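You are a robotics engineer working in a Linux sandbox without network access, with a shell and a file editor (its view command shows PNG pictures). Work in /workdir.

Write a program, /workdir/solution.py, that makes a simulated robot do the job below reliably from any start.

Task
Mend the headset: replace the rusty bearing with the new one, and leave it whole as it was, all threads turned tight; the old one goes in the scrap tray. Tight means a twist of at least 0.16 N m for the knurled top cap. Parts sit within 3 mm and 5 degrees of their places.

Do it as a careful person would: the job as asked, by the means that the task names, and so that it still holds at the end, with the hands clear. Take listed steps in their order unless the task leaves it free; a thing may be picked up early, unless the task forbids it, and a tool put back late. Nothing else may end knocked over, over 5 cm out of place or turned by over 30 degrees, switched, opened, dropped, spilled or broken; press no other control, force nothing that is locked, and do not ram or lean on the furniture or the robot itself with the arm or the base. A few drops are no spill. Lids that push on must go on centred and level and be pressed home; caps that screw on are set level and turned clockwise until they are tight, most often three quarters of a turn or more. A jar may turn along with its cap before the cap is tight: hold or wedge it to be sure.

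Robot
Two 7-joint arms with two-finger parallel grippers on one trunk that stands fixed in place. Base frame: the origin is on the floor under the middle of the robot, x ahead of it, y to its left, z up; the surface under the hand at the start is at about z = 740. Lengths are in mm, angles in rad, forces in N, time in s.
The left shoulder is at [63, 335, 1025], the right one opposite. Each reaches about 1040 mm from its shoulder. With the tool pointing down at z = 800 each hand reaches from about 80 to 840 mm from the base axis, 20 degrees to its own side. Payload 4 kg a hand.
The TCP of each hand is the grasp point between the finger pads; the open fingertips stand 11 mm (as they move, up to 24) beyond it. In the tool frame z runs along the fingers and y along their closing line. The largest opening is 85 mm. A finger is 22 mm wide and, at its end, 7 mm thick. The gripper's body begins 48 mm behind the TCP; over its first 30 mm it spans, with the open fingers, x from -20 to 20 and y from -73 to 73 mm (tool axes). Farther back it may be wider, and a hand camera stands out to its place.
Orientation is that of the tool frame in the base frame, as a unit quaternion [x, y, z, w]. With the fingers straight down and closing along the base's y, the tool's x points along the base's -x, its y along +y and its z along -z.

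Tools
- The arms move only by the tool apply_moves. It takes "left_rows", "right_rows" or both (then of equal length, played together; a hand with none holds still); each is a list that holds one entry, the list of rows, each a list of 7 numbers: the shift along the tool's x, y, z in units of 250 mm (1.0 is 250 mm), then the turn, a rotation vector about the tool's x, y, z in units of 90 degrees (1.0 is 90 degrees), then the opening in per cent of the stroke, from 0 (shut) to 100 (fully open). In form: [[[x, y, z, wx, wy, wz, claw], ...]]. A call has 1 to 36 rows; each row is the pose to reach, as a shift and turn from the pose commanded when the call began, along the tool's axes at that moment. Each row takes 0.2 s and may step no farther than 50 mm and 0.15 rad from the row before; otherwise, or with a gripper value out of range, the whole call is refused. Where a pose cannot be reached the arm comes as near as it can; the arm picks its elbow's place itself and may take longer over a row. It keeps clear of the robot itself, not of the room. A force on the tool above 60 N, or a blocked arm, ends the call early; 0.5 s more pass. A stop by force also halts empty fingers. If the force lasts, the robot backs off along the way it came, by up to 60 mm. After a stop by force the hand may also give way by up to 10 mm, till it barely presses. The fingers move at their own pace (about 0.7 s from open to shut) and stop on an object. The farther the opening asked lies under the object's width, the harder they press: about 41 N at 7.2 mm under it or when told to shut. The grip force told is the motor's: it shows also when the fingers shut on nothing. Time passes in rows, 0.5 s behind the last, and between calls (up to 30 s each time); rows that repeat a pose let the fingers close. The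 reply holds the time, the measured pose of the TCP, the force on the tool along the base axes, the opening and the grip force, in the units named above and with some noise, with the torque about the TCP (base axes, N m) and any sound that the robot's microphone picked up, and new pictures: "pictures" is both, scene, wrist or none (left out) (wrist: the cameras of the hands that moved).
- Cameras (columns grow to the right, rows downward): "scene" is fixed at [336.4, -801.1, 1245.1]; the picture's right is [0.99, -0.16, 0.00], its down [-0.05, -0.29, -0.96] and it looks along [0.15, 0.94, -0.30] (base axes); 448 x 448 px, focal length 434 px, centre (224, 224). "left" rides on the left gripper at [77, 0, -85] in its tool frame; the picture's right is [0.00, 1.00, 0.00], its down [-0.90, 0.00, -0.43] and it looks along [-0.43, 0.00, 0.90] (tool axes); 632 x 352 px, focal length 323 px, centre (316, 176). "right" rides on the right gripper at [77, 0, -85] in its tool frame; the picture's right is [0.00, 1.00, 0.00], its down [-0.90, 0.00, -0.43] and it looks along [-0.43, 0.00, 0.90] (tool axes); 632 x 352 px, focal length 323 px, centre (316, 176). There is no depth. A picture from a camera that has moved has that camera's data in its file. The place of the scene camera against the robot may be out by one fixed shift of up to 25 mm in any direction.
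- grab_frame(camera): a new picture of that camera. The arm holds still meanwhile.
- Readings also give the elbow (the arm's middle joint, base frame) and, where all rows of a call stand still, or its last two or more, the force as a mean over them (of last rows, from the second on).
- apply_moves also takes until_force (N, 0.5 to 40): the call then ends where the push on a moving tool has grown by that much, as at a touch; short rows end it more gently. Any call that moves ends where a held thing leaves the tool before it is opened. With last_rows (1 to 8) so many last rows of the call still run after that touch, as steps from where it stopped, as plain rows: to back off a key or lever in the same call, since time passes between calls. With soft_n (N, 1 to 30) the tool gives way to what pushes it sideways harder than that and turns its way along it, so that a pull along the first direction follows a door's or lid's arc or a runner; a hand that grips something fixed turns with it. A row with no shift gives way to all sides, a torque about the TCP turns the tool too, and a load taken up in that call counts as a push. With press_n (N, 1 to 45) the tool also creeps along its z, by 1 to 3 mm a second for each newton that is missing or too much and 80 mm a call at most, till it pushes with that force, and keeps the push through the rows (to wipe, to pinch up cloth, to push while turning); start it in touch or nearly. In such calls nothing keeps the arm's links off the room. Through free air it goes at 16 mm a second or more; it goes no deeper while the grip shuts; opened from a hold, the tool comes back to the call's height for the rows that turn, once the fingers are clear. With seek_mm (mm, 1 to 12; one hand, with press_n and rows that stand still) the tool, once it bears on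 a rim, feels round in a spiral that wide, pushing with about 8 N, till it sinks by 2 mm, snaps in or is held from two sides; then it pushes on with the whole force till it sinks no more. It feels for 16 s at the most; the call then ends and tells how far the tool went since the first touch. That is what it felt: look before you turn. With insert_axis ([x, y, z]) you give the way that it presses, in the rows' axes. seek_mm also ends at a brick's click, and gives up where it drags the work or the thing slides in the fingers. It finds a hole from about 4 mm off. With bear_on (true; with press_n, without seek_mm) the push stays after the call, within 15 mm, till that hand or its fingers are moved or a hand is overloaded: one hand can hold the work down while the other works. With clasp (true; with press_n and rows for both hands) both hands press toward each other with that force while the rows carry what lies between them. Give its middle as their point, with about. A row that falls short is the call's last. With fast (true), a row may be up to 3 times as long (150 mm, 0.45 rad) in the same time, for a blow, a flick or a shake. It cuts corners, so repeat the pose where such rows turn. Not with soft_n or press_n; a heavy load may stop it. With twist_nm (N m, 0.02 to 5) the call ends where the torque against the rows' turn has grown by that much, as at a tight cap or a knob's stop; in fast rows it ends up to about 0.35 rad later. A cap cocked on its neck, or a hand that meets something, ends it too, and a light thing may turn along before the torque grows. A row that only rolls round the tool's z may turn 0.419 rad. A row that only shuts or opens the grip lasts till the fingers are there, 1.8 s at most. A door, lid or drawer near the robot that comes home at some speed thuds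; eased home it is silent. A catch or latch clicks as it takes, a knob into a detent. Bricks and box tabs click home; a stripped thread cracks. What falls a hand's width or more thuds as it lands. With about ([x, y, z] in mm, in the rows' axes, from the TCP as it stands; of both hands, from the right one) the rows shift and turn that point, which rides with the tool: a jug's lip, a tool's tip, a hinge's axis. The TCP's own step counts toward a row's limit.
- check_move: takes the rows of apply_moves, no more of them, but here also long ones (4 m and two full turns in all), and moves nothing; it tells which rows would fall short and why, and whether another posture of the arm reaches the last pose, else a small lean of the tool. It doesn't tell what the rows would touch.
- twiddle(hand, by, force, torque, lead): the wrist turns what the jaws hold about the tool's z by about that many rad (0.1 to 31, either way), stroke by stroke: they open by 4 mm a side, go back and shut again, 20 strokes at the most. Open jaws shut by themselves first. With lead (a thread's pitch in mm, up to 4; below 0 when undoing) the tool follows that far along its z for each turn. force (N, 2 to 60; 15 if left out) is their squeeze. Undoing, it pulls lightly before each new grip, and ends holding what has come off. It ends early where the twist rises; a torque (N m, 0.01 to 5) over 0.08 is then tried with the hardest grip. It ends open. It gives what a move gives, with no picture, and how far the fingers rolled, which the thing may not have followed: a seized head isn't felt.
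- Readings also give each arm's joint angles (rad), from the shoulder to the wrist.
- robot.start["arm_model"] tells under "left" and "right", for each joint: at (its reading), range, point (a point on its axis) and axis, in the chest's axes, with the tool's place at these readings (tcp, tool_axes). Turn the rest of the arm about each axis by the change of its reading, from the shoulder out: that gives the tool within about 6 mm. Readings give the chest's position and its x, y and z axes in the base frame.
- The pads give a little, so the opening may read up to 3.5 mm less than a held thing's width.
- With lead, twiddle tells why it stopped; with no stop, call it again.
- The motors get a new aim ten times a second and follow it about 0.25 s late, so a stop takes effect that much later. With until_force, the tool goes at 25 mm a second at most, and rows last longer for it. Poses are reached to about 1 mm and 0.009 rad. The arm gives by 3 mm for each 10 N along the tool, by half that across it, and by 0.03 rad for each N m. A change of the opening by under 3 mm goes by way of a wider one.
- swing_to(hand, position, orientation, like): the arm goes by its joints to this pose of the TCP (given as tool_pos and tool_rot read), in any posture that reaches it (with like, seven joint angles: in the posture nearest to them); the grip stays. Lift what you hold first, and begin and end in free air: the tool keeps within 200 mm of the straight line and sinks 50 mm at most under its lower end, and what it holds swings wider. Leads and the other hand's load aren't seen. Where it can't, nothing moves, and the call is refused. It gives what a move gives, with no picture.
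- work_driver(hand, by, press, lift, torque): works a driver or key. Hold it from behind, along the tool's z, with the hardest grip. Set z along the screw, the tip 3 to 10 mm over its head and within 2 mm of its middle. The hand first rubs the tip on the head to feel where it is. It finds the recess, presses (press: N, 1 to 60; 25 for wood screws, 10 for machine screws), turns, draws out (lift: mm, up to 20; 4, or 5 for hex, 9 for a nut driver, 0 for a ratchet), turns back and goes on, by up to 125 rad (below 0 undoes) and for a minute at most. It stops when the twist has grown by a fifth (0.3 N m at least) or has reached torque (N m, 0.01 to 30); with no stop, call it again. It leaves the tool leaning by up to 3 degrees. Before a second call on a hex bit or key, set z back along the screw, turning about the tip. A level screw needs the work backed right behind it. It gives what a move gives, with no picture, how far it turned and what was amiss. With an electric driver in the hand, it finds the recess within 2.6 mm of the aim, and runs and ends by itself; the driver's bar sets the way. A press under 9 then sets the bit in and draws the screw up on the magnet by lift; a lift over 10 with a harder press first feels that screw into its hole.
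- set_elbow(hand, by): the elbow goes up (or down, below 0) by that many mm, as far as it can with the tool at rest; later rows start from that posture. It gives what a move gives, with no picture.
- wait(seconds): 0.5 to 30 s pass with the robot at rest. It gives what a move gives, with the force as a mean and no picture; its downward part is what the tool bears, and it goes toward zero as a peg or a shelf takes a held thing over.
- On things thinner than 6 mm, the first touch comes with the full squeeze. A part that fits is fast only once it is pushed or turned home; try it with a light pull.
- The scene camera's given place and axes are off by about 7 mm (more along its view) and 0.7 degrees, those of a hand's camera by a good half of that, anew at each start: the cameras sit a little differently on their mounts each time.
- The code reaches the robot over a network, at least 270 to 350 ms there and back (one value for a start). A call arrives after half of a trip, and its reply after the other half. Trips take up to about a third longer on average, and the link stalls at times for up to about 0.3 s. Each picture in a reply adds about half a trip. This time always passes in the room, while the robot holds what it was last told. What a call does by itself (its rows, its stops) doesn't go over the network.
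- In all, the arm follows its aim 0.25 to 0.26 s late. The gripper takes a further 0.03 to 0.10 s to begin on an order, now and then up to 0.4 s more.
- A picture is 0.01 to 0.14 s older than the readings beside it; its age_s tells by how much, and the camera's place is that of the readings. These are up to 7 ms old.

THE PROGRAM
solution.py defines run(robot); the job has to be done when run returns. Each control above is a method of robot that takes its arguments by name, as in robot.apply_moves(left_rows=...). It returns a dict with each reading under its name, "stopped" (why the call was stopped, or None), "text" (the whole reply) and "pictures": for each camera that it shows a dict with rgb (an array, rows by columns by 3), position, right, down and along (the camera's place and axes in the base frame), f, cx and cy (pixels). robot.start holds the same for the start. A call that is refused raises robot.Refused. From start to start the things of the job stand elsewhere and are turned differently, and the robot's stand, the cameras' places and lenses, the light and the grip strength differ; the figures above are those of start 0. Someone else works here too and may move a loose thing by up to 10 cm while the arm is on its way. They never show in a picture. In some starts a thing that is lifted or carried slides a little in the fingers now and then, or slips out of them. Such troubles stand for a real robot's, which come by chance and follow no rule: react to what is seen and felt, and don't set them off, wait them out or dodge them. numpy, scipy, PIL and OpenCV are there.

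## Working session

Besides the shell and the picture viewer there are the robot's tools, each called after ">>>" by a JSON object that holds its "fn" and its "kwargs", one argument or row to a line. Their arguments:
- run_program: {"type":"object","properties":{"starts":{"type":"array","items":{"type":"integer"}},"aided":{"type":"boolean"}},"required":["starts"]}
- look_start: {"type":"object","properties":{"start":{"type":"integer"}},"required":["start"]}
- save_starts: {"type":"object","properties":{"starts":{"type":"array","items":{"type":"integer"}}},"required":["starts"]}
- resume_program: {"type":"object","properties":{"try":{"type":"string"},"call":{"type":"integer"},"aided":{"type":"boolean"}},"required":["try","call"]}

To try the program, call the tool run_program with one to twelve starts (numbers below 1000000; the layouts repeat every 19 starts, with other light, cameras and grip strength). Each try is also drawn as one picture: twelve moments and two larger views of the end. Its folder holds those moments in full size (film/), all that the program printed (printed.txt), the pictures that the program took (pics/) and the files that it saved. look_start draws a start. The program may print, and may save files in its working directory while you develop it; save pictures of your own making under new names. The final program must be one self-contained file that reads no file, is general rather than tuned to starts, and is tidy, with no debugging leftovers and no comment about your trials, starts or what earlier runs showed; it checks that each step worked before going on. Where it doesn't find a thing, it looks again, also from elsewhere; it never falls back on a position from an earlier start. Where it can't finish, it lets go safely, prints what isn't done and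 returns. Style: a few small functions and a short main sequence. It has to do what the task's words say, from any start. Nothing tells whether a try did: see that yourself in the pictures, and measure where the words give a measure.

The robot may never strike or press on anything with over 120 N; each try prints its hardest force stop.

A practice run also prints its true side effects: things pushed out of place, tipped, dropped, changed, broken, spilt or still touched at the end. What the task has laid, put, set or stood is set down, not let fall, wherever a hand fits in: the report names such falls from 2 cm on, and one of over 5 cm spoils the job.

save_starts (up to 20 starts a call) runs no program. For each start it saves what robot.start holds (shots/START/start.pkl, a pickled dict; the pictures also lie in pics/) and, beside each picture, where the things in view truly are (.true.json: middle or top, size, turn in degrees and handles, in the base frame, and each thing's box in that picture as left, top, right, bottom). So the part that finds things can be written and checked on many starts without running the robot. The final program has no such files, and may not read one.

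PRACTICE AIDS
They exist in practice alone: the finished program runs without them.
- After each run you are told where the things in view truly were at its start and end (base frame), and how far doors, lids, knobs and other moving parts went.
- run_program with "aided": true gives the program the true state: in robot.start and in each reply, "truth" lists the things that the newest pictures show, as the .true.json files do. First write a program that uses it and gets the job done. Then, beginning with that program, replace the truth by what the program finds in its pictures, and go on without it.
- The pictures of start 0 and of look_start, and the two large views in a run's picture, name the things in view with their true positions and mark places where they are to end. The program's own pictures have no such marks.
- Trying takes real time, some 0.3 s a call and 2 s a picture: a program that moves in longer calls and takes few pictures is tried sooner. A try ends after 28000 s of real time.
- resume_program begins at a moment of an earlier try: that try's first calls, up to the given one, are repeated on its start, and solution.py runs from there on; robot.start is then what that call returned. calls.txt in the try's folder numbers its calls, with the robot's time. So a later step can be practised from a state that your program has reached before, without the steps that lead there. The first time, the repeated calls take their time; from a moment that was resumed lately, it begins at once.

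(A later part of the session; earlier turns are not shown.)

```bash
cd /workdir; for d in runs/035*; do echo -n "$d: "; grep -A3 "> is_tight" $d/trace.txt | grep twist_n | sed 's/.*twist_n/ /' | cut -c1-150; done; grep -n "lugs" runs/035_start110/trace.txt | cut -c1-160; grep -n "bring(clamp,put_on" -A75 runs/035_start110/trace.txt | cut -c1-150
```

```text
runs/035_start110:  =0.2 [552.1, -189.6, 302.7] [-21.9, 0.0] F 1.1 Tz -0.16 op 36.0 j1 -0.056 row 2 : the torque grew by the amount asked  
runs/035_start113:  =0.2 [602.0, -89.8, 303.6] [-20.7, 0.2] F 0.7 Tz -0.23 op 35.4 j1 0.248 row 2 : the torque grew by the amount asked  
runs/035_start114:  =0.2 [599.8, -89.0, 303.8] [-22.8, -0.1] F 2.9 Tz -0.24 op 36.1 j1 0.25 row 2 : the torque grew by the amount asked  
runs/035_start115:  =0.2 [550.3, -139.1, 302.5] [-20.9, -0.1] F 0.9 Tz -0.19 op 35.7 j1 0.056 row 2 : the torque grew by the amount asked  
runs/035_start116:  =0.2 [550.5, -89.7, 303.3] [-20.5, 0.0] F 2.2 Tz -0.25 op 36.2 j1 0.182 row 2 : the torque grew by the amount asked  
runs/035_start117:  =0.2 [649.8, -88.6, 303.2] [-21.2, 0.1] F 1.2 Tz -0.23 op 36.0 j1 0.368 row 2 : the torque grew by the amount asked  
runs/035_start119:  =0.2 [651.7, -139.7, 304.2] [-22.3, 0.2] F 0.2 Tz -0.26 op 36.1 j1 0.23 row 2 : the torque grew by the amount asked  
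runs/035_start121:  =0.2 [650.1, -89.0, 302.0] [-21.2, 0.0] F 2.5 Tz -0.16 op 36.0 j1 0.37 row 2 : the torque grew by the amount asked  
runs/035_start126:  =0.2 [650.3, -89.2, 303.2] [-21.4, -0.1] F 0.6 Tz -0.26 op 35.4 j1 0.367 row 2 : the torque grew by the amount asked  
runs/035_start129:  =0.2 [550.9, -189.5, 303.7] [-21.7, -0.0] F 1.5 Tz -0.32 op 36.2 j1 -0.054 row 2 : the torque grew by the amount asked  
runs/035_start131:  =0.2 [652.1, -89.8, 303.0] [-23.0, 0.1] F 1.8 Tz -0.31 op 35.8 j1 0.368 row 2 : the torque grew by the amount asked  
runs/035_start148:  =0.2 [549.8, -189.1, 303.6] [-20.6, 0.0] F 0.7 Tz -0.22 op 36.2 j1 -0.061 row 2 : the torque grew by the amount asked  
25: mount [-0.5, 1.5, 2.1, -0.2, 0.4, 0.4] floor 751.8850063468445 axis [547.7, -190.0] yaw 0.98 lugs 90.00
39: mount [-0.5, 1.5, 2.1, -0.2, 0.4, 0.4] floor 751.8850063468445 axis [551.7, -188.6] yaw -0.02 lugs 89.67
372:> bring(clamp,put_on)
373- > pick_up(clamp)
374-  > locate(clamp)
375-   #190 t652.2    [403.1, -399.9, 71.8] [-91.0, 0.1] F 1.2  op 52.5 j1 -0.546   PIC47
376-   < confirm = False
377-     pose [402.0, -399.3, 0.0, 0.0, 0.0] flipped False TRUE None
378-   > examine(clamp,[402.0, -399.3, 0.0, 0.0, 0.0])
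379-    #191 t655.6    [383.7, -447.7, 99.7] [-19.8, -0.2] F 1.3  op 85.2 j1 -0.984   PIC48
380-    #192 t657.6    [418.3, -351.7, 99.7] [-19.9, 0.0] F 1.5  op 85.2 j1 -0.668   PIC49
381-    < triangulate((view,view),teal,where) = ([378.4, -412.2, 8.7, -14.2, -21.4],0.04)
382-   < examine = False
383-     pose None flipped False TRUE None
384-   #193 t664.5    [401.9, -189.0, 240.4] [-19.9, 0.0] F 1.0  op 85.2 j1 -0.384   PIC50
385-   < guess = [345.3, -398.7, 0.0, 0.0, 0.0]
386-   > examine(clamp,[345.3, -398.7, 0.0, 0.0, 0.0])
387-    #194 t667.9    [327.2, -445.5, 99.0] [-19.9, 0.0] F 0.2  op 85.2 j1 -1.094   PIC51
388-    #195 t669.9    [361.8, -348.6, 99.0] [-20.0, -0.0] F 1.0  op 85.2 j1 -0.71   PIC52
389-    < triangulate((view,view),teal,where) = ([345.1, -398.1, 0.0, 0.0, 0.0],0.62)
390-   < examine = True
391-     pose [345.1, -398.1, 0.0, 0.0, 0.0] flipped False TRUE None
392-  < locate = True
393-  #196 t678.8    [346.2, -399.4, 73.0] [-86.2, 0.0] F 1.6  op 52.5 j1 -0.604   
394-  #197 t681.7   until_f=8 [344.6, -398.3, 22.0] [-86.0, 0.1] F 0.8  op 52.5 j1 -0.461   
395-  #198 t683.0    [345.3, -398.2, 22.6] [-86.0, 0.0] F 0.5  op 52.5 j1 -0.461   
396-  #199 t684.4    [345.4, -398.1, 22.8] [-86.0, 0.0] F 0.7  op 37.6 j1 -0.461   
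397-  #200 t685.9    [344.6, -398.2, 73.2] [-85.5, -0.2] F 1.6  op 37.6 j1 -0.607   
398- < pick_up = True
399- > put_on(clamp)
400-  #201 t690.4    [551.3, -189.9, 320.1] [-90.3, 0.2] F 1.7  op 37.6 j1 0.005   PIC53
401-    held [-0.2, 0.6, 22.9] tilt 0.00
402-  > enter(clamp,276)
403-   #202 t695.3   until_f=4 [551.2, -188.7, 296.4] [-91.9, 0.2] F 1.0  op 37.6 j1 0.005 row 11 : TOUCH  
404-   #203 t697.0   until_f=4 [551.2, -188.6, 297.1] [-91.9, 0.2] F 0.8  op 37.6 j1 0.009 row 4 : TOUCH  
405-   #204 t715.6   press_n=8 seek_mm=2.5 [551.1, -188.4, 278.4] [-93.8, -0.3] F 12.0  op 37.6 j1 0.017  ['the right tool went since the first touch:
406-  < enter = True
407-  #205 t717.9    [548.2, -182.2, 274.3] [-92.8, 0.1] F 0.7  op 52.5 j1 0.021   
408-  #206 t719.5    [551.0, -189.5, 278.2] [-93.7, -0.2] F 0.6  op 52.5 j1 0.016   
409-  #207 t721.0    [550.6, -188.4, 319.6] [-93.8, -0.3] F 1.5  op 52.5 j1 0.028   
410-  > feel_top(clamp)
411-   #208 t722.3    [551.3, -188.5, 321.6] [-89.8, -0.2] F 0.2  op 33.0 j1 0.023   PIC54
412-   #209 t725.0   until_f=5 [551.8, -188.4, 301.0] [-89.8, -0.3] F 0.6  op 33.0 j1 0.017 row 8 : TOUCH  
413-  < feel_top = 277.88
414-  #210 t726.5    [551.8, -188.3, 301.0] [-89.8, 0.2] F 0.3  op 52.7 j1 0.014   
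415-  #211 t727.6    [552.3, -189.0, 320.8] [-89.8, -0.2] F 0.9  op 52.7 j1 0.023   
416- < put_on = True
417-> bring(top cap,put_on)
418- > pick_up(top cap)
419-  > locate(top cap)
420-   #212 t732.8    [446.6, -319.7, 82.8] [-20.1, -0.0] F 0.5  op 50.0 j1 -0.428   PIC55
421-   < confirm = True
422-     pose [446.8, -319.7, 14.0, 0.0, 0.0] flipped False TRUE None
423-  < locate = True
424-  #213 t734.2    [448.6, -320.0, 83.0] [-20.1, -0.2] F 0.1  op 50.0 j1 -0.428   
425-  #214 t737.2   until_f=8 [446.6, -320.3, 34.5] [-20.1, -0.0] F 0.7  op 50.0 j1 -0.36   
426-  #215 t738.5    [446.9, -319.3, 33.9] [-20.1, -0.2] F 0.9  op 50.0 j1 -0.356   
427-  #216 t740.0    [447.3, -319.4, 34.4] [-20.1, -0.2] F 0.4  op 35.6 j1 -0.356   
428-  #217 t741.4    [447.2, -320.7, 84.6] [-20.0, 0.2] F 0.7  op 35.6 j1 -0.447   
429- < pick_up = True
430- > put_on(top cap)
431-  #218 t745.4    [552.5, -188.6, 319.7] [-19.6, 0.0] F 1.2  op 35.6 j1 -0.106   PIC56
432-    held [0.9, 0.8, 20.5] tilt 0.00
433-  > enter(top cap,286)
434-   #219 t749.5   until_f=4 [551.4, -189.5, 302.8] [-20.2, 0.0] F 1.0  op 35.6 j1 -0.117 row 10 : TOUCH  
435-  < enter = True
436-  #220 t751.0    [551.4, -189.5, 302.9] [-20.2, 0.0] F 0.5  op 49.9 j1 -0.117   
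437-  #221 t752.1    [550.5, -189.0, 318.9] [-20.1, 0.0] F 0.8  op 49.9 j1 -0.11   
438-  > feel_top(top cap)
439-   #222 t753.3    [551.2, -188.6, 321.5] [-19.7, -0.0] F 0.9  op 31.9 j1 -0.101   PIC57
440-   #223 t755.3   until_f=5 [550.8, -188.1, 317.5] [-19.7, -0.1] F 1.6  op 32.5 j1 -0.101 row 3 : TOUCH  
441-  < feel_top = 294.38
442-  #224 t756.8    [552.2, -188.1, 317.7] [-19.7, 0.2] F 0.6  op 50.6 j1 -0.108   
443-  #225 t757.8    [550.7, -188.2, 320.4] [-20.1, -0.5] F 0.5  op 50.6 j1 -0.105   
444- < put_on = True
445-> tighten()
446- > feel_top(top cap)
447-  #226 t759.1    [551.1, -189.1, 322.4] [-20.0, -0.3] F 0.7  op 32.5 j1 -0.106   PIC58
```

```bash
cd /workdir && grep -n "put_on(dust cover" -A95 runs/035_start117/trace.txt | cut -c1-190 | head -120
```

```text
346: > put_on(dust cover)
347-  #186 t623.5    [652.6, -89.9, 319.5] [-19.9, 0.1] F 1.5  op 45.3 j1 0.358   PIC48
348-    held [0.0, 0.7, 17.5] tilt 0.00
349-  > enter(dust cover,276)
350-   #187 t630.5   until_f=4 [650.0, -88.7, 287.2] [-20.0, -0.2] F 2.5  op 45.3 j1 0.3   
351-  < enter = True
352-  #188 t632.1   until_f=9 [650.3, -89.2, 282.7] [-20.1, -0.5] F 2.3  op 45.3 j1 0.295 row 4 : TOUCH  
353-  #189 t633.8   until_f=9 [650.4, -89.2, 281.9] [-20.3, -0.4] F 1.4  op 45.4 j1 0.291 row 4 : TOUCH  
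354-  #190 t635.5   until_f=9 [650.4, -89.2, 281.8] [-20.0, 0.1] F 1.5  op 45.4 j1 0.295 row 4 : TOUCH  
355-  #191 t637.1    [650.1, -89.2, 281.9] [-20.0, 0.1] F 0.4  op 58.1 j1 0.295   
356-  #192 t638.4    [649.2, -87.9, 320.8] [-19.9, 0.1] F 1.1  op 58.1 j1 0.349   
357-  > feel_top(dust cover)
358-   #193 t639.6    [649.7, -87.4, 321.8] [-19.9, 0.1] F 1.0  op 32.5 j1 0.356   PIC49
359-   #194 t642.4   until_f=5 [649.6, -88.4, 302.0] [-19.9, 0.0] F 0.8  op 32.5 j1 0.319 row 8 : TOUCH  
360-  < feel_top = 278.68
361-  #195 t644.3    [649.5, -88.3, 301.8] [-19.9, 0.0] F 0.8  op 58.5 j1 0.319   
362-  #196 t645.5    [649.2, -87.4, 321.4] [-19.9, 0.1] F 0.8  op 58.5 j1 0.353   
363- < put_on = False
364- > feel_top(dust cover)
365-  #197 t646.8    [650.4, -88.0, 322.2] [-19.9, 0.0] F 0.4  op 32.5 j1 0.358   PIC50
366-  #198 t649.8   until_f=5 [650.0, -88.9, 301.9] [-19.9, -0.2] F 0.7  op 32.5 j1 0.312 row 8 : TOUCH  
367- < feel_top = 278.58
368- > take_off(dust cover,278.58)
369-  > straddle(dust cover,262.58)
370-   #199 t651.3    [650.5, -89.4, 304.2] [-19.9, -0.2] F 0.5  op 58.6 j1 0.323   
371-   #200 t652.4    [651.0, -88.5, 303.0] [-19.9, 0.3] F 0.6  op 58.6 j1 0.326   
372-   #201 t654.0   until_f=8 [649.7, -87.9, 283.4] [-19.9, 0.3] F 0.1  op 58.6 j1 0.302   
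373-   #202 t655.3    [650.1, -87.1, 283.0] [-20.1, 0.1] F 0.9  op 58.6 j1 0.305   
374-   #203 t656.5    [650.3, -87.8, 283.8] [-20.1, 0.1] F 1.0  op 58.6 j1 0.305   
375-   #204 t657.8    [650.3, -87.9, 283.5] [-20.1, 0.1] F 0.9  op 58.6 j1 0.305   
376-   #205 t659.1    [651.4, -87.9, 284.5] [-20.1, -0.0] F 0.9  op 58.6 j1 0.307   
377-  #206 t660.6    [650.8, -89.1, 284.9] [-19.9, 0.0] F 2.1  op 45.3 j1 0.298   
378-  #207 t663.1   until_f=20 [650.0, -86.9, 319.3] [-19.8, 0.0] F 0.4  op 45.3 j1 0.347   
379- < take_off = True
380: > put_on(dust cover)
381-  #208 t664.3    [650.0, -88.6, 320.8] [-19.8, 0.0] F 0.5  op 45.3 j1 0.347   PIC51
382-    held [0.1, 0.9, 16.0] tilt -17.00
383- < put_on = False
384- > park(dust cover)
385-  > set_down(dust cover,[470.3, 97.4, 0.0, 0.0, 0.0],6)
386-   #209 t672.2    [474.4, 96.1, 41.1] [-20.0, 16.9] F 1.0  op 45.3 j1 0.463   PIC52
387-     held [0.8, 0.6, 16.0] tilt -17.00
388-   #210 t676.4   until_f=3 [477.5, 95.5, 27.0] [-20.0, 16.8] F 0.4  op 45.3 j1 0.463 row 6 : TOUCH  
389-   #211 t677.9    [477.1, 94.7, 27.2] [-20.1, 16.8] F 1.0  op 57.3 j1 0.456   
390-   #212 t679.4    [477.4, 95.2, 78.1] [-20.1, 16.9] F 0.4  op 57.3 j1 0.461   PIC53
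391-   < confirm = True
392-     pose [473.5, 97.2, 6.0, 0.0, 0.0] flipped False TRUE None
393-  < set_down = True
394- < park = True
395- > pick_up(dust cover)
396-  > locate(dust cover)
397-   #213 t681.6    [473.5, 96.7, 73.7] [-20.1, 0.2] F 0.6  op 59.1 j1 0.607   PIC54
398-   < confirm = True
399-     pose [473.3, 97.5, 6.0, 0.0, 0.0] flipped False TRUE None
400-  < locate = True
401-  #214 t683.0    [473.6, 96.8, 73.5] [-20.1, 0.2] F 0.8  op 59.1 j1 0.607   
402-  #215 t685.9   until_f=8 [472.0, 97.8, 21.1] [-20.1, 0.2] F 0.9  op 59.1 j1 0.618   
403-  #216 t687.2    [473.0, 98.5, 22.1] [-19.9, -0.2] F 1.6  op 59.1 j1 0.618   
404-  #217 t688.4    [474.0, 96.6, 23.2] [-19.9, -0.2] F 0.8  op 59.1 j1 0.614   
405-  #218 t689.7    [473.6, 96.8, 23.4] [-19.9, -0.2] F 0.8  op 59.1 j1 0.614   
406-  #219 t691.0    [473.8, 97.7, 22.8] [-19.9, -0.2] F 0.5  op 59.1 j1 0.616   
407-  #220 t692.5    [473.6, 97.5, 23.0] [-19.9, 0.3] F 2.6  op 44.5 j1 0.613   
408-  #221 t694.0    [473.3, 97.4, 73.5] [-19.9, 0.3] F 1.1  op 44.5 j1 0.602   
409- < pick_up = True
410: > put_on(dust cover)
411-  #222 t698.6    [649.5, -89.8, 319.4] [-19.9, -0.0] F 0.9  op 44.5 j1 0.34   PIC55
412-    held [0.4, 1.1, 15.4] tilt 8.50
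413- < put_on = False
414- > park(dust cover)
415-  > set_down(dust cover,[470.3, 97.4, 0.0, 0.0, 0.0],6)
416-   #223 t706.7    [469.7, 102.4, 38.7] [-19.9, -8.6] F 1.4  op 44.5 j1 0.726   PIC56
417-     held [0.2, 0.6, 15.4] tilt 8.50
418-   #224 t711.5   until_f=3 [467.5, 97.8, 23.2] [-19.9, -8.6] F 0.9  op 44.5 j1 0.724 row 8 : TOUCH  
419-   #225 t713.2    [467.3, 96.7, 23.6] [-19.9, -8.6] F 1.1  op 56.7 j1 0.723   
420-   #226 t714.7    [467.8, 96.2, 70.8] [-19.9, -8.6] F 0.7  op 56.7 j1 0.709   PIC57
421-   < confirm = True
422-     pose [469.4, 98.1, 6.0, 0.0, 0.0] flipped False TRUE None
423-  < set_down = True
424- < park = True
425- > pick_up(dust cover)
426-  > locate(dust cover)
427-   #227 t716.7    [470.0, 97.9, 72.0] [-20.3, 0.3] F 0.4  op 59.2 j1 0.599   PIC58
428-   < confirm = True
429-     pose [469.4, 98.1, 6.0, 0.0, 0.0] flipped False TRUE None
430-  < locate = True
431-  #228 t718.2    [469.9, 97.8, 72.0] [-20.3, 0.3] F 0.8  op 59.2 j1 0.599   
432-  #229 t721.0   until_f=8 [468.6, 98.7, 23.1] [-20.1, -0.2] F 0.8  op 59.2 j1 0.614   
433-  #230 t722.4    [469.0, 97.5, 22.9] [-20.1, -0.2] F 0.4  op 59.2 j1 0.611   
434-  #231 t724.0    [470.6, 97.9, 23.3] [-20.2, -0.1] F 0.3  op 44.4 j1 0.614   
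435-  #232 t725.4    [470.1, 97.1, 74.8] [-19.7, -0.1] F 0.6  op 44.4 j1 0.6   
436- < pick_up = True
437: > put_on(dust cover)
438-  #233 t730.2    [652.2, -86.7, 319.4] [-20.0, 0.3] F 0.6  op 44.4 j1 0.365   PIC59
439-    held [0.5, 1.1, 17.2] tilt 0.00
440-  > enter(dust cover,276)
441-   #234 t736.9   until_f=4 [651.3, -89.0, 283.3] [-20.0, 0.3] F 3.4  op 44.4 j1 0.293   
442-  < enter = True
443-  #235 t740.2   until_f=9 [650.7, -88.9, 242.2] [-20.1, -0.4] F 3.9  op 44.4 j1 0.257   
444-  #236 t741.6    [651.2, -89.0, 238.0] [-20.1, 0.1] F 0.9  op 58.5 j1 0.253   
445-  #237 t743.5    [650.9, -87.7, 320.3] [-20.1, 0.1] F 0.6  op 58.5 j1 0.353   
446-  > feel_top(dust cover)
447-   #238 t744.8    [649.8, -87.6, 322.3] [-19.6, 0.1] F 0.5  op 32.7 j1 0.354   PIC60
448-   #239 t749.7   until_f=5 [651.6, -89.5, 259.0] [-20.1, 0.1] F 1.5  op 32.7 j1 0.271 row 18 : TOUCH  
449-  < feel_top = 235.68
450-  #240 t751.4    [651.5, -89.5, 259.0] [-20.1, 0.1] F 0.4  op 59.0 j1 0.271   
451-  #241 t753.1    [652.2, -88.1, 319.6] [-20.1, 0.1] F 0.6  op 59.0 j1 0.354   
452- < put_on = True
453-> bring(gold spacer,put_on)
454- > pick_up(gold spacer)
455-  > locate(gold spacer)
456-   #242 t758.0    [470.7, 97.8, 75.7] [-19.7, -0.0] F 0.0  op 49.4 j1 0.599   PIC61
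457-   < confirm = True
458-     pose [469.3, 99.3, 0.0, 0.0, 0.0] flipped False TRUE None
459-  < locate = True
460-  #243 t759.5    [469.2, 99.9, 74.7] [-19.7, -0.1] F 0.8  op 49.4 j1 0.604   
461-  #244 t762.4   until_f=8 [469.0, 99.2, 22.0] [-20.0, -0.1] F 0.9  op 49.4 j1 0.607   
462-  #245 t763.7    [468.6, 98.9, 22.5] [-20.0, -0.1] F 0.5  op 49.4 j1 0.607   
463-  #246 t765.0    [468.7, 98.9, 22.6] [-20.0, -0.1] F 0.6  op 49.4 j1 0.607   
464-  #247 t766.3    [469.0, 99.1, 23.4] [-20.0, -0.1] F 1.0  op 49.4 j1 0.607   
465-  #248 t767.7    [468.9, 99.5, 23.1] [-19.9, 0.1] F 4.0  op 36.1 j1 0.611   
```

```bash
cd /workdir && for s in 113 117 119; do echo == $s; grep -n "bring(compression ring,put_on" -A27 runs/035_start$s/trace.txt | cut -c1-130 | grep -v "TRUE None" ; done; echo; grep -n "bring(orange spacer,put_on" -A18 runs/035_start116/trace.txt | cut -c1-130;  grep -n "bring(clamp,put_on" -A22 runs/035_start116/trace.txt | cut -c1-130
```

```text
== 113
296:> bring(compression ring,put_on)
297- > pick_up(compression ring)
298-  > locate(compression ring)
299-   #152 t540.7    [522.8, -293.4, 71.0] [-20.0, -0.3] F 0.9  op 49.6 j1 -0.302   PIC41
300-   < confirm = True
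302-  < locate = True
303-  #153 t542.2    [523.9, -293.9, 71.5] [-20.0, 0.1] F 0.7  op 49.6 j1 -0.302   
304-  #154 t545.0   until_f=8 [523.5, -295.9, 20.9] [-20.0, 0.2] F 2.0  op 49.6 j1 -0.269   
305-  #155 t546.4    [524.4, -296.0, 21.4] [-20.0, 0.2] F 0.2  op 49.6 j1 -0.271   
306-  #156 t547.7    [523.2, -296.0, 22.6] [-20.0, -0.3] F 0.8  op 49.6 j1 -0.271   
307-  #157 t549.1    [524.0, -297.2, 23.9] [-20.0, -0.3] F 4.3  op 26.0 j1 -0.271   
308-  #158 t551.0    [524.0, -294.7, 21.8] [-20.0, 0.1] F 1.3  op 49.7 j1 -0.265   
309-  #159 t552.7    [523.9, -294.8, 72.6] [-20.0, 0.1] F 0.2  op 49.7 j1 -0.305   
310- < pick_up = False
311- > pick_up(compression ring)
312-  > locate(compression ring)
313-   > examine(compression ring,[523.3, -295.4, 0.0, 0.0, 0.0])
314-    #160 t554.3    [505.3, -341.9, 99.1] [-20.0, 0.1] F 0.9  op 85.3 j1 -0.449   PIC42
315-    #161 t556.2    [540.5, -248.7, 99.8] [-19.9, -0.1] F 0.8  op 85.3 j1 -0.213   PIC43
316-    < triangulate((view,view),blue,where) = (None,0.00)
317-   < examine = False
319-   #162 t560.4    [451.9, -89.1, 240.1] [-20.0, -0.2] F 0.5  op 85.3 j1 0.087   PIC44
320-   < guess = [601.5, -294.7, 0.0, 0.0, 0.0]
321-   > examine(compression ring,[601.5, -294.7, 0.0, 0.0, 0.0])
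322-    #163 t563.6    [586.2, -341.8, 99.2] [-19.8, 0.1] F 1.4  op 85.3 j1 -0.372   PIC45
323-    #164 t565.8    [618.6, -246.4, 99.5] [-19.8, -0.0] F 0.6  op 85.3 j1 -0.159   PIC46
== 117
271:> bring(compression ring,put_on)
272- > pick_up(compression ring)
273-  > locate(compression ring)
274-   #145 t510.8    [569.5, -291.6, 71.3] [-20.0, 0.0] F 0.7  op 49.2 j1 -0.218   PIC37
275-   < confirm = True
277-  < locate = True
278-  #146 t512.3    [570.4, -292.0, 72.5] [-20.0, 0.0] F 0.8  op 49.2 j1 -0.218   
279-  #147 t515.2   until_f=8 [570.2, -294.1, 23.9] [-20.0, 0.0] F 0.7  op 49.2 j1 -0.188   
280-  #148 t516.4    [571.2, -293.1, 23.4] [-20.1, 0.0] F 0.8  op 49.2 j1 -0.187   
281-  #149 t517.7    [571.9, -292.3, 23.3] [-20.0, 0.0] F 0.4  op 49.2 j1 -0.185   
282-  #150 t519.0    [571.8, -292.4, 23.3] [-20.0, 0.0] F 1.0  op 49.2 j1 -0.185   
283-  #151 t520.2    [571.2, -293.3, 23.4] [-20.0, 0.0] F 0.6  op 49.2 j1 -0.187   
284-  #152 t526.5    [571.2, -293.3, 23.8] [-20.1, -0.1] F 3.2  op 24.8 j1 -0.187   
285-  #153 t527.9    [570.4, -292.7, 22.7] [-19.6, -0.1] F 1.2  op 49.1 j1 -0.187   
286-  #154 t529.4    [570.4, -291.9, 73.2] [-20.1, -0.1] F 0.5  op 49.1 j1 -0.208   
287- < pick_up = False
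288- > pick_up(compression ring)
289-  > locate(compression ring)
290-   > examine(compression ring,[570.9, -292.2, 0.0, 0.0, 0.0])
291-    #155 t531.1    [553.3, -339.1, 98.8] [-20.1, 0.0] F 1.0  op 85.3 j1 -0.33   PIC38
292-    #156 t533.2    [589.8, -243.1, 100.1] [-20.0, 0.2] F 0.2  op 85.3 j1 -0.113   PIC39
293-    < triangulate((view,view),blue,where) = (None,0.00)
294-   < examine = False
296-   #157 t537.3    [503.2, -88.2, 240.5] [-20.0, 0.1] F 0.9  op 85.3 j1 0.169   PIC40
297-   #158 t543.2    [459.0, 91.1, 207.0] [-20.0, 0.1] F 1.2  op 85.3 j1 0.567   PIC41
298-   #159 t551.6    [478.6, -262.7, 208.4] [-19.9, 0.2] F 1.2  op 85.3 j1 -0.251   PIC42
== 119
291:> bring(compression ring,put_on)
292- > pick_up(compression ring)
293-  > locate(compression ring)
294-   #155 t543.1    [572.8, -344.2, 72.3] [-19.9, 0.2] F 0.7  op 49.4 j1 -0.318   PIC40
295-   < confirm = True
297-  < locate = True
298-  #156 t544.6    [572.2, -343.5, 72.1] [-19.9, 0.2] F 0.7  op 49.4 j1 -0.318   
299-  #157 t547.5   until_f=8 [573.4, -344.1, 21.8] [-19.9, 0.2] F 0.2  op 49.4 j1 -0.297   
300-  #158 t548.7    [572.5, -344.6, 22.3] [-19.9, -0.4] F 1.0  op 49.4 j1 -0.293   
301-  #159 t550.7    [573.1, -343.5, 23.8] [-19.9, -0.4] F 2.9  op 25.6 j1 -0.293   
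302-  #160 t552.2    [572.0, -344.4, 22.0] [-19.9, 0.2] F 0.3  op 49.4 j1 -0.3   
303-  #161 t553.7    [572.0, -343.5, 74.3] [-19.9, 0.2] F 0.7  op 49.7 j1 -0.325   
304- < pick_up = False
305- > pick_up(compression ring)
306-  > locate(compression ring)
307-   > examine(compression ring,[572.5, -344.1, 0.0, 0.0, 0.0])
308-    #162 t555.3    [555.6, -390.8, 100.8] [-20.0, 0.0] F 0.7  op 85.3 j1 -0.443   PIC41
309-    #163 t557.3    [588.9, -296.8, 99.3] [-20.0, 0.1] F 0.7  op 85.3 j1 -0.23   PIC42
310-    < triangulate((view,view),blue,where) = (None,0.00)
311-   < examine = False
313-   #164 t561.4    [503.1, -140.3, 240.0] [-20.0, 0.0] F 0.9  op 85.3 j1 0.03   PIC43
314-   #165 t567.6    [462.8, 39.7, 208.9] [-20.0, 0.0] F 0.7  op 85.3 j1 0.443   PIC44
315-   #166 t576.0    [480.9, -308.3, 209.7] [-20.0, 0.1] F 0.7  op 85.3 j1 -0.37   PIC45
316-   < guess = [638.5, -359.2, 0.0, 0.0, 0.0]
317-   > examine(compression ring,[638.5, -359.2, 0.0, 0.0, 0.0])
318-    #167 t579.0    [620.4, -406.6, 100.3] [-19.9, -0.0] F 0.8  op 85.3 j1 -0.386   PIC46

351:> bring(orange spacer,put_on)
352- > pick_up(orange spacer)
353-  > locate(orange spacer)
354-   #183 t624.4    [369.7, 27.8, 72.9] [-19.9, -0.2] F 0.6  op 49.5 j1 0.483   PIC44
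355-   < confirm = True
356-     pose [370.4, 28.0, 0.0, 0.0, 0.0] flipped False TRUE None
357-  < locate = True
358-  #184 t625.9    [369.7, 27.8, 72.9] [-19.9, -0.2] F 1.0  op 49.5 j1 0.483   
359-  #185 t628.8   until_f=8 [370.5, 28.1, 23.7] [-19.9, 0.3] F 0.5  op 49.5 j1 0.511   
360-  #186 t630.1    [369.7, 28.4, 23.0] [-19.9, 0.3] F 1.3  op 49.5 j1 0.515   
361-  #187 t631.6    [370.5, 28.1, 23.0] [-20.4, -0.1] F 0.6  op 35.6 j1 0.522   
362-  #188 t633.2    [372.9, 28.6, 74.8] [-19.9, -0.2] F 1.5  op 25.9 j1 0.482   
363- < pick_up = False
364- > feel_top(orange spacer)
365-  #189 t637.4    [552.4, -90.6, 321.3] [-20.0, -0.1] F 0.7  op 32.9 j1 0.147   PIC45
366-  #190 t641.9   until_f=5 [550.0, -91.3, 269.1] [-20.0, -0.1] F 0.8  op 32.9 j1 0.112 row 16 : TOUCH  
367- < feel_top = 245.98
368- #191 t643.7    [549.9, -91.1, 268.9] [-20.0, -0.1] F 1.0  op 49.6 j1 0.113   
369- #192 t645.1    [549.1, -90.3, 319.9] [-20.0, -0.1] F 0.2  op 49.6 j1 0.143   
404:> bring(clamp,put_on)
405- > pick_up(clamp)
406-  > locate(clamp)
407-   #211 t697.9    [394.7, -299.4, 68.2] [-91.1, -0.0] F 0.4  op 53.3 j1 -0.241   PIC51
408-   #212 t699.4    [401.6, -301.8, 74.2] [-90.6, -0.3] F 0.1  op 53.3 j1 -0.25   PIC52
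409-   < confirm = True
410-     pose [399.3, -301.5, 0.0, 0.0, 0.0] flipped False TRUE None
411-  < locate = True
412-  #213 t700.8    [400.4, -301.5, 73.3] [-91.6, 0.2] F 1.0  op 53.3 j1 -0.255   
413-  #214 t703.6   until_f=8 [401.0, -302.7, 25.7] [-91.6, 0.4] F 1.2  op 53.3 j1 -0.182   
414-  #215 t704.9    [401.2, -302.8, 26.0] [-91.6, 0.4] F 1.5  op 53.3 j1 -0.182   
415-  #216 t706.2    [398.9, -301.9, 24.5] [-91.6, -0.3] F 1.0  op 53.3 j1 -0.152   
416-  #217 t707.6    [399.1, -301.9, 23.4] [-91.6, -0.3] F 0.8  op 53.3 j1 -0.15   
417-  #218 t708.9    [399.5, -301.8, 23.0] [-91.6, 0.1] F 0.5  op 53.3 j1 -0.164   
418-  #219 t710.7    [399.5, -301.7, 23.0] [-91.6, 0.1] F 0.9  op 37.6 j1 -0.164   
419-  #220 t712.4    [400.7, -301.1, 73.3] [-91.6, 0.1] F 0.5  op 27.9 j1 -0.255   
420- < pick_up = False
421- > feel_top(clamp)
422-  #221 t717.2    [550.1, -89.7, 322.5] [-89.7, 0.0] F 0.4  op 32.2 j1 0.244   PIC53
423-  #222 t721.1   until_f=5 [550.9, -90.3, 278.8] [-89.7, 0.0] F 2.1  op 32.2 j1 0.227 row 14 : TOUCH  
424- < feel_top = 255.68
425- #223 t722.9    [550.8, -90.2, 278.8] [-89.7, 0.0] F 1.0  op 53.0 j1 0.227   
426- #224 t724.4    [548.4, -91.0, 321.2] [-89.7, -0.0] F 0.2  op 53.0 j1 0.241   
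```

```bash
cd /workdir && grep -n "bring(rusty" -A50 runs/035_start119/trace.txt | cut -c1-150; grep -n "put_on(new bearing" -A32 runs/035_start129/trace.txt | cut -c1-220 | head -48; grep -n "put_on(gold" -A22 runs/035_start117/trace.txt | cut -c1-220 | head -30
```

```text
200:> bring(rusty bearing,scrap)
201- > feel_top(rusty bearing)
202-  #103 t426.5    [651.8, -139.1, 322.3] [-20.0, 0.1] F 0.6  op 32.9 j1 0.215   PIC32
203-  #104 t432.2   until_f=5 [651.8, -139.5, 247.1] [-20.0, 0.0] F 1.8  op 32.9 j1 0.145 row 22 : TOUCH  
204- < feel_top = 223.78
205- > take_off(rusty bearing,223.78)
206-  > straddle(rusty bearing,219.40)
207-   #105 t433.8    [651.4, -139.2, 249.5] [-20.0, 0.0] F 0.4  op 53.3 j1 0.147   
208-   #106 t434.9    [651.0, -140.0, 248.7] [-20.0, 0.0] F 0.8  op 53.3 j1 0.143   
209-   #107 t436.2   until_f=8 [651.9, -139.9, 240.6] [-20.0, -0.0] F 1.0  op 53.3 j1 0.141   
210-   #108 t437.5    [650.8, -139.4, 241.4] [-20.0, 0.0] F 0.6  op 53.3 j1 0.141   
211-   #109 t438.8    [652.1, -139.5, 242.5] [-20.0, 0.0] F 0.3  op 53.3 j1 0.143   
212-   #110 t440.1    [652.1, -139.4, 242.3] [-20.0, 0.0] F 0.4  op 53.3 j1 0.141   
213-   #111 t441.4    [651.0, -138.8, 242.3] [-20.0, 0.0] F 0.7  op 53.3 j1 0.143   
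214-  #112 t443.1    [651.4, -139.2, 241.8] [-20.0, 0.1] F 2.0  op 40.2 j1 0.141   
215-  #113 t446.9   until_f=20 [650.6, -140.0, 305.5] [-20.0, -0.0] F 0.9  op 29.9 j1 0.194 row 15 : the held thing left the tool  
216-  #114 t448.4    [651.3, -140.7, 305.6] [-20.0, -0.0] F 0.6  op 53.6 j1 0.194   
217-  #115 t449.6    [650.5, -139.2, 320.4] [-20.0, -0.1] F 0.7  op 53.6 j1 0.206   
218- < take_off = False
219- > feel_top(rusty bearing)
220-  #116 t450.9    [652.0, -138.6, 322.9] [-20.0, -0.1] F 0.8  op 32.5 j1 0.211   PIC33
221-  #117 t454.2   until_f=5 [650.9, -142.0, 290.6] [-20.1, 0.1] F 3.6  op 34.0 j1 0.182 row 10 : TOUCH  
222- < feel_top = 269.58
223- > take_off(rusty bearing,269.58)
224-  > straddle(rusty bearing,264.98)
225-   #118 t455.6    [651.5, -140.2, 295.7] [-20.2, -0.2] F 0.9  op 53.6 j1 0.171   
226-   #119 t456.7    [652.2, -139.2, 292.2] [-19.7, 0.0] F 1.0  op 53.6 j1 0.18   
227-   #120 t458.0   until_f=8 [650.9, -139.3, 286.6] [-19.7, 0.0] F 0.9  op 53.6 j1 0.173   
228-   #121 t459.2    [650.9, -139.2, 287.0] [-19.7, -0.1] F 0.9  op 53.6 j1 0.173   
229-   #122 t460.6    [651.4, -139.2, 286.5] [-20.1, 0.1] F 0.3  op 53.6 j1 0.182   
230-   #123 t461.9    [651.1, -139.6, 287.4] [-20.1, 0.1] F 0.4  op 53.6 j1 0.18   
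231-  #124 t463.4    [651.0, -139.6, 287.7] [-20.1, -0.1] F 0.4  op 29.5 j1 0.173   
232-  #125 t464.9    [652.7, -139.4, 287.6] [-20.1, 0.0] F 0.5  op 53.4 j1 0.176   
233-  #126 t466.2    [651.3, -138.9, 320.1] [-20.1, -0.1] F 0.5  op 53.4 j1 0.209   
234- < take_off = False
235- > feel_top(rusty bearing)
236-  #127 t467.5    [651.2, -138.9, 321.9] [-19.7, -0.1] F 0.4  op 33.0 j1 0.213   PIC34
237-  #128 t473.2   until_f=5 [651.8, -139.2, 247.2] [-20.1, 0.0] F 1.4  op 33.0 j1 0.148 row 22 : TOUCH  
238- < feel_top = 223.88
239- > take_off(rusty bearing,223.88)
240-  > straddle(rusty bearing,219.40)
241-   #129 t474.7    [651.1, -138.1, 249.1] [-20.1, 0.0] F 0.9  op 53.6 j1 0.152   
242-   #130 t475.8    [651.1, -140.0, 249.1] [-19.7, 0.0] F 0.9  op 53.6 j1 0.147   
243-   #131 t477.1   until_f=8 [652.0, -140.6, 241.7] [-19.8, 0.1] F 1.1  op 53.6 j1 0.143   
244-   #132 t478.4    [651.4, -140.0, 242.4] [-20.1, 0.1] F 0.9  op 53.6 j1 0.145   
245-   #133 t479.7    [652.0, -139.8, 242.2] [-20.1, 0.1] F 1.3  op 53.6 j1 0.147   
246-  #134 t481.2    [651.9, -139.7, 242.2] [-20.1, 0.1] F 1.0  op 40.6 j1 0.147   
247-  #135 t485.2   until_f=20 [651.7, -140.5, 319.4] [-19.7, 0.1] F 0.6  op 40.6 j1 0.209   
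248- < take_off = True
249- > scrap(rusty bearing)
250-  > set_down(rusty bearing,[471.1, 186.8],4)
242: > put_on(new bearing)
243-  #123 t467.0    [549.8, -188.7, 319.0] [-19.9, -0.1] F 0.8  op 40.6 j1 -0.108   PIC33
244-    held [0.1, -1.2, 17.4] tilt 0.00
245-  > enter(new bearing,276)
246-   #124 t473.4   until_f=4 [551.5, -190.0, 285.3] [-19.9, -0.0] F 0.9  op 40.6 j1 -0.124   
247-  < enter = True
248-  #125 t477.2   until_f=9 [551.2, -190.1, 241.6] [-20.4, 0.0] F 0.5  op 40.6 j1 -0.134 row 14 : TOUCH  
249-  #126 t478.6    [551.2, -190.0, 241.6] [-20.4, 0.0] F 0.4  op 54.1 j1 -0.133   
250-  #127 t480.3    [551.8, -188.9, 319.7] [-20.4, 0.0] F 0.4  op 54.1 j1 -0.105   
251-  > feel_top(new bearing)
252-   #128 t481.5    [551.4, -190.0, 321.2] [-19.9, 0.0] F 0.5  op 31.9 j1 -0.106   PIC34
253-   #129 t486.4   until_f=5 [549.6, -191.1, 260.2] [-19.9, 0.0] F 0.9  op 32.6 j1 -0.133 row 18 : TOUCH  
254-  < feel_top = 237.08
255-  #130 t488.3    [549.3, -192.1, 260.4] [-19.9, 0.0] F 0.8  op 54.6 j1 -0.136   
256-  #131 t489.8    [549.9, -191.1, 320.5] [-19.9, 0.0] F 0.7  op 54.6 j1 -0.112   
257- < put_on = False
258- > feel_top(new bearing)
259-  #132 t491.0    [550.3, -190.3, 321.7] [-19.9, 0.0] F 0.9  op 32.5 j1 -0.106   PIC35
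260-  #133 t496.6   until_f=5 [553.3, -189.8, 247.1] [-19.9, 0.0] F 0.9  op 32.5 j1 -0.126 row 21 : TOUCH  
261- < feel_top = 223.98
262- > take_off(new bearing,223.98)
263-  > straddle(new bearing,219.40)
264-   #134 t498.1    [552.9, -189.8, 249.2] [-19.9, 0.0] F 1.0  op 54.5 j1 -0.126   
265-   #135 t499.1    [550.6, -190.2, 249.5] [-19.9, 0.0] F 0.6  op 54.5 j1 -0.129   
266-   #136 t500.4   until_f=8 [551.0, -190.3, 242.5] [-19.9, 0.0] F 0.8  op 54.5 j1 -0.129   
267-   #137 t501.6    [551.0, -190.1, 241.6] [-19.9, -0.1] F 0.5  op 54.5 j1 -0.131   
268-  #138 t503.3    [551.1, -190.3, 242.2] [-19.9, 0.0] F 0.2  op 40.4 j1 -0.129   
269-  #139 t507.4   until_f=20 [549.8, -190.7, 319.6] [-19.9, -0.1] F 0.6  op 40.4 j1 -0.108   
270- < take_off = True
271: > put_on(new bearing)
272-  #140 t508.6    [549.8, -190.8, 319.3] [-19.9, 0.0] F 0.5  op 40.4 j1 -0.108   PIC36
273-    held [0.2, -1.1, 25.3] tilt 0.00
274-  > enter(new bearing,276)
275-   #141 t514.7   until_f=4 [551.7, -189.4, 292.2] [-20.4, 0.0] F 0.7  op 40.4 j1 -0.113   
276-  < enter = True
277-  #142 t518.4   until_f=9 [551.6, -189.2, 241.5] [-19.9, -0.1] F 2.3  op 40.4 j1 -0.124   
278-  #143 t519.9    [551.5, -189.1, 239.4] [-19.9, -0.1] F 1.0  op 54.3 j1 -0.124   
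279-  #144 t521.7    [550.8, -189.7, 320.1] [-19.9, -0.1] F 1.0  op 54.3 j1 -0.101   
280-  > feel_top(new bearing)
281-   #145 t523.0    [550.6, -191.0, 321.5] [-19.9, -0.1] F 0.5  op 32.3 j1 -0.103   PIC37
282-   #146 t528.5   until_f=5 [550.9, -190.4, 247.3] [-20.1, 0.2] F 1.9  op 32.3 j1 -0.124 row 22 : TOUCH  
283-  < feel_top = 224.18
284-  #147 t530.2    [550.9, -190.2, 247.3] [-20.1, 0.2] F 0.7  op 54.3 j1 -0.124   
285-  #148 t531.9    [549.7, -190.2, 320.5] [-20.1, 0.2] F 0.9  op 54.3 j1 -0.101   
286- < put_on = True
287-> bring(compression ring,put_on)
288- > pick_up(compression ring)
289-  > locate(compression ring)
468: > put_on(gold spacer)
469-  #250 t773.9    [651.0, -89.1, 322.3] [-20.0, 0.1] F 0.4  op 36.1 j1 0.358   PIC62
470-    held [-0.5, 0.6, 23.0] tilt 0.00
471-  > enter(gold spacer,276)
472-   #251 t780.3   until_f=4 [649.4, -88.4, 290.0] [-20.0, 0.1] F 0.3  op 36.1 j1 0.291   
473-  < enter = True
474-  #252 t783.0   until_f=9 [649.5, -88.5, 258.8] [-20.0, 0.1] F 4.8  op 36.1 j1 0.258   
475-  #253 t784.9    [650.0, -88.4, 255.1] [-20.0, -0.0] F 0.8  op 49.5 j1 0.264   
476-  #254 t786.5    [649.5, -91.9, 318.1] [-20.0, 0.1] F 0.8  op 49.5 j1 0.332   
477-  > feel_top(gold spacer)
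478-   #255 t787.8    [650.5, -88.6, 321.0] [-20.0, -0.0] F 0.4  op 32.3 j1 0.354   PIC63
479-   #256 t791.8   until_f=5 [650.3, -86.5, 279.3] [-20.0, 0.0] F 2.0  op 32.8 j1 0.284 row 13 : TOUCH  
480-  < feel_top = 255.98
481-  #257 t793.2    [650.7, -85.8, 280.4] [-20.0, 0.0] F 0.8  op 50.2 j1 0.29   
482-  #258 t794.7    [649.9, -85.4, 320.9] [-20.0, 0.1] F 1.0  op 50.2 j1 0.365   
483- < put_on = False
484- > feel_top(gold spacer)
485-  #259 t796.0    [650.1, -87.5, 323.1] [-20.0, 0.1] F 1.1  op 32.8 j1 0.368   PIC64
486-  #260 t800.6   until_f=5 [651.1, -88.5, 268.9] [-20.0, -0.2] F 1.0  op 33.0 j1 0.281 row 17 : TOUCH  
487- < feel_top = 245.58
488- > take_off(gold spacer,245.58)
489-  > straddle(gold spacer,236.40)
490-   #261 t802.1    [650.8, -88.8, 270.6] [-20.0, -0.2] F 1.4  op 50.1 j1 0.274   
--
498: > put_on(gold spacer)
499-  #268 t813.4    [649.7, -88.3, 321.6] [-19.9, 0.1] F 0.7  op 35.7 j1 0.347   PIC65
500-    held [0.3, 0.6, 23.8] tilt 0.00
501-  > enter(gold spacer,276)
502-   #269 t819.8   until_f=4 [651.5, -89.1, 290.6] [-20.0, 0.2] F 2.8  op 35.1 j1 0.3   
503-  < enter = True
```

```bash
cd /workdir && grep -h -A2 "seek_mm" runs/035*/trace.txt runs/032*/trace.txt | grep -v "enter =\|^--" | sed 's/press_n=8//; s/j1 [-0-9.]*//; s/the right tool went since the first touch//' | cut -c1-190 | head -70
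```

```text
   #204 t715.6    seek_mm=2.5 [551.1, -188.4, 278.4] [-93.8, -0.3] F 12.0  op 37.6   [': [-0.3, 0.2, -0.1]'] 
  #205 t717.9    [548.2, -182.2, 274.3] [-92.8, 0.1] F 0.7  op 52.5    
   #204 t681.6    seek_mm=2.5 [602.0, -89.6, 258.4] [-20.2, 0.4] F 1.8  op 35.4  row 2 : it sank and bears again, or is held from two sides [': [0.2, 0.0, -30.7]'] 
  #205 t683.3    [602.0, -89.6, 258.5] [-20.2, 0.4] F 0.6  op 49.6    
   #127 t478.5    seek_mm=2.5 [551.6, -90.1, 241.3] [-19.9, 0.0] F 1.4  op 40.2  row 2 : it sank and bears again, or is held from two sides [': [-0.5, -0.7, -49.7]'] 
  #128 t480.0   until_f=9 [551.5, -90.1, 241.3] [-19.9, 0.0] F 1.0  op 40.2  row 3 : TOUCH  
   #147 t528.5    seek_mm=2.5 [551.5, -89.9, 247.5] [-20.3, 0.4] F 0.9  op 35.7  row 2 : it sank and bears again, or is held from two sides [': [0.7, 0.8, -48.6]'] 
  #148 t530.0    [551.6, -90.2, 247.4] [-20.3, 0.5] F 1.6  op 49.7    
   #285 t864.9    seek_mm=2.5 [650.2, -88.9, 268.9] [-20.0, -0.5] F 1.1  op 35.6  row 2 : it sank and bears again, or is held from two sides [': [-0.1, -1.4, -28.9]'] 
  #286 t866.3    [650.2, -88.8, 268.8] [-20.0, -0.5] F 0.3  op 49.3    
   #320 t959.4    seek_mm=2.5 [651.5, -88.6, 302.0] [-20.3, -0.3] F 13.9  op 35.4   [': [1.4, 0.1, -3.4]'] 
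  #321 t961.7    [651.0, -81.2, 298.3] [-20.3, -0.1] F 3.2  op 50.3    
   #180 t621.1    seek_mm=2.5 [652.4, -139.5, 247.1] [-19.9, 0.3] F 1.0  op 34.8  row 2 : it sank and bears again, or is held from two sides [': [1.2, -0.3, -48.9]'] 
  #181 t622.5    [652.4, -139.5, 247.0] [-19.9, 0.4] F 1.6  op 49.8    
   #263 t823.3    seek_mm=2.5 [652.2, -139.4, 268.6] [-19.9, 1.1] F 0.8  op 35.5  row 2 : it sank and bears again, or is held from two sides [': [1.8, 0.0, -27.8]'] 
  #264 t824.8    [652.2, -139.4, 268.6] [-19.9, 1.1] F 0.8  op 49.4    
   #241 t772.9    seek_mm=2.5 [551.2, -189.6, 302.1] [-19.0, -0.3] F 11.2  op 35.8   [': [-1.9, -0.7, -4.3]'] 
  #242 t774.8    [550.1, -187.5, 298.0] [-20.0, 0.2] F 2.3  op 50.4    
   #137 t535.8    seek_mm=2.5 [654.5, -89.6, 247.0] [-20.7, 0.1] F 11.6  op 35.4   [': [2.3, 0.2, 0.0]'] 
  #138 t538.1    [654.2, -84.9, 240.7] [-20.1, 0.2] F 1.1  op 49.6    
   #193 t645.1    seek_mm=2.5 [550.2, -189.0, 268.8] [-20.0, -0.2] F 1.2  op 35.4  row 2 : it sank and bears again, or is held from two sides [': [-0.6, -0.1, -28.5]'] 
  #194 t646.5    [550.2, -189.0, 268.8] [-20.0, -0.2] F 1.1  op 49.6    
   #210 t686.7    seek_mm=2.5 [551.0, -189.5, 278.7] [-89.4, 0.0] F 0.8  op 37.5  row 2 : it sank and bears again, or is held from two sides [': [-0.3, 0.1, -18.2]'] 
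  #211 t688.1    [551.0, -189.5, 278.7] [-89.4, 0.0] F 0.5  op 52.8    
   #136 t513.9    seek_mm=4 [502.1, -39.7, 292.1] [-20.7, -0.3] F 12.6  op 35.6  [': [3.3, -1.1, -4.1]'] 
  #137 t515.4   until_f=9 [500.7, -39.2, 287.1] [-20.5, -0.4] F 2.1  op 35.6 row 4 : TOUCH  
   #167 t612.8    seek_mm=4 [501.5, -39.6, 258.6] [-20.9, -0.1] F 7.3  op 35.6  [': [0.9, 0.0, -0.3]'] 
  #168 t614.6    [502.5, -41.7, 254.1] [-21.0, -0.0] F 0.9  op 49.9   
   #183 t653.0    seek_mm=4 [500.0, -39.2, 268.3] [-20.0, -0.1] F 1.2  op 35.5 row 2 : it sank and bears again, or is held from two sides [': [-0.1, -0.8, -28.6]'] 
  #184 t654.4    [500.0, -39.2, 268.3] [-20.0, -0.1] F 0.6  op 49.8   
   #154 t584.9    seek_mm=4 [651.6, -90.4, 258.6] [-21.3, 0.1] F 10.0  op 35.6  [': [0.7, -0.8, -0.5]'] 
  #155 t587.2    [653.6, -95.6, 253.2] [-21.8, 0.1] F 2.5  op 50.0   
   #199 t645.2    seek_mm=4 [501.2, -39.1, 278.7] [-91.8, 0.4] F 1.5  op 37.5 row 2 : it sank and bears again, or is held from two sides [': [0.1, -0.9, -18.3]'] 
  #200 t646.6    [501.2, -39.1, 278.7] [-91.8, 0.4] F 0.8  op 52.7   
   #184 t631.7    seek_mm=4 [500.7, 10.9, 278.7] [-90.8, 0.2] F 0.9  op 37.8 row 2 : it sank and bears again, or is held from two sides [': [-0.1, -0.4, -18.0]'] 
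  #185 t633.2    [500.7, 10.9, 278.7] [-90.8, 0.2] F 0.7  op 52.7   
   #209 t755.7    seek_mm=4 [501.1, -42.1, 278.6] [-89.2, 0.4] F 7.9  op 37.6  [': [-0.9, -0.1, -0.2]'] 
  #210 t757.6    [501.4, -43.3, 273.2] [-89.2, -0.1] F 0.6  op 52.9   
   #136 t530.7    seek_mm=4 [650.8, -89.6, 247.2] [-19.9, 0.5] F 1.6  op 35.6 row 2 : it sank and bears again, or is held from two sides [': [0.4, -0.3, -44.4]'] 
  #137 t532.2    [650.8, -89.6, 247.2] [-19.9, 0.5] F 0.6  op 49.7   
   #196 t689.2    seek_mm=4 [650.4, -89.9, 279.2] [-90.5, 0.5] F 1.2  op 37.6 row 2 : it sank and bears again, or is held from two sides [': [-0.3, -0.6, -17.9]'] 
  #197 t690.6    [650.5, -90.0, 279.2] [-90.5, 0.6] F 0.6  op 52.8   
   #155 t548.1    seek_mm=4 [599.6, -40.3, 277.2] [-20.2, -0.2] F 2.8  op 45.7 row 2 : it sank and bears again, or is held from two sides [': [-2.9, -0.4, -9.3]'] 
  #156 t550.9   until_f=9 [600.7, -40.4, 242.2] [-19.8, -0.4] F 5.6  op 45.7   
   #205 t685.4    seek_mm=4 [501.1, 10.6, 259.1] [-19.9, -0.0] F 1.3  op 35.6 row 2 : it sank and bears again, or is held from two sides [': [0.0, -0.5, -38.1]'] 
  #206 t686.8    [501.1, 10.6, 259.0] [-19.9, 0.1] F 0.7  op 49.4   
   #234 t758.6    seek_mm=4 [501.3, 9.8, 278.8] [-91.5, -0.0] F 1.3  op 37.3 row 2 : it sank and bears again, or is held from two sides [': [0.0, -0.2, -18.2]'] 
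  #235 t760.0    [501.2, 9.7, 278.9] [-91.5, 0.1] F 0.7  op 53.0   
   #141 t542.4    seek_mm=4 [656.1, -89.9, 290.5] [-22.0, -0.0] F 7.9  op 35.2  [': [4.5, -0.2, -3.6]'] 
  #142 t545.7   until_f=9 [656.1, -91.2, 256.3] [-20.5, -0.1] F 1.3  op 35.2 row 12 : TOUCH  
   #159 t590.5    seek_mm=4 [651.4, -90.2, 285.1] [-20.4, 0.5] F 2.5  op 34.6 row 2 : it sank and bears again, or is held from two sides [': [-0.6, 0.0, -8.2]'] 
  #160 t592.6   until_f=9 [653.8, -91.1, 269.7] [-19.9, 6.9] F 2.2  op 34.6   
```

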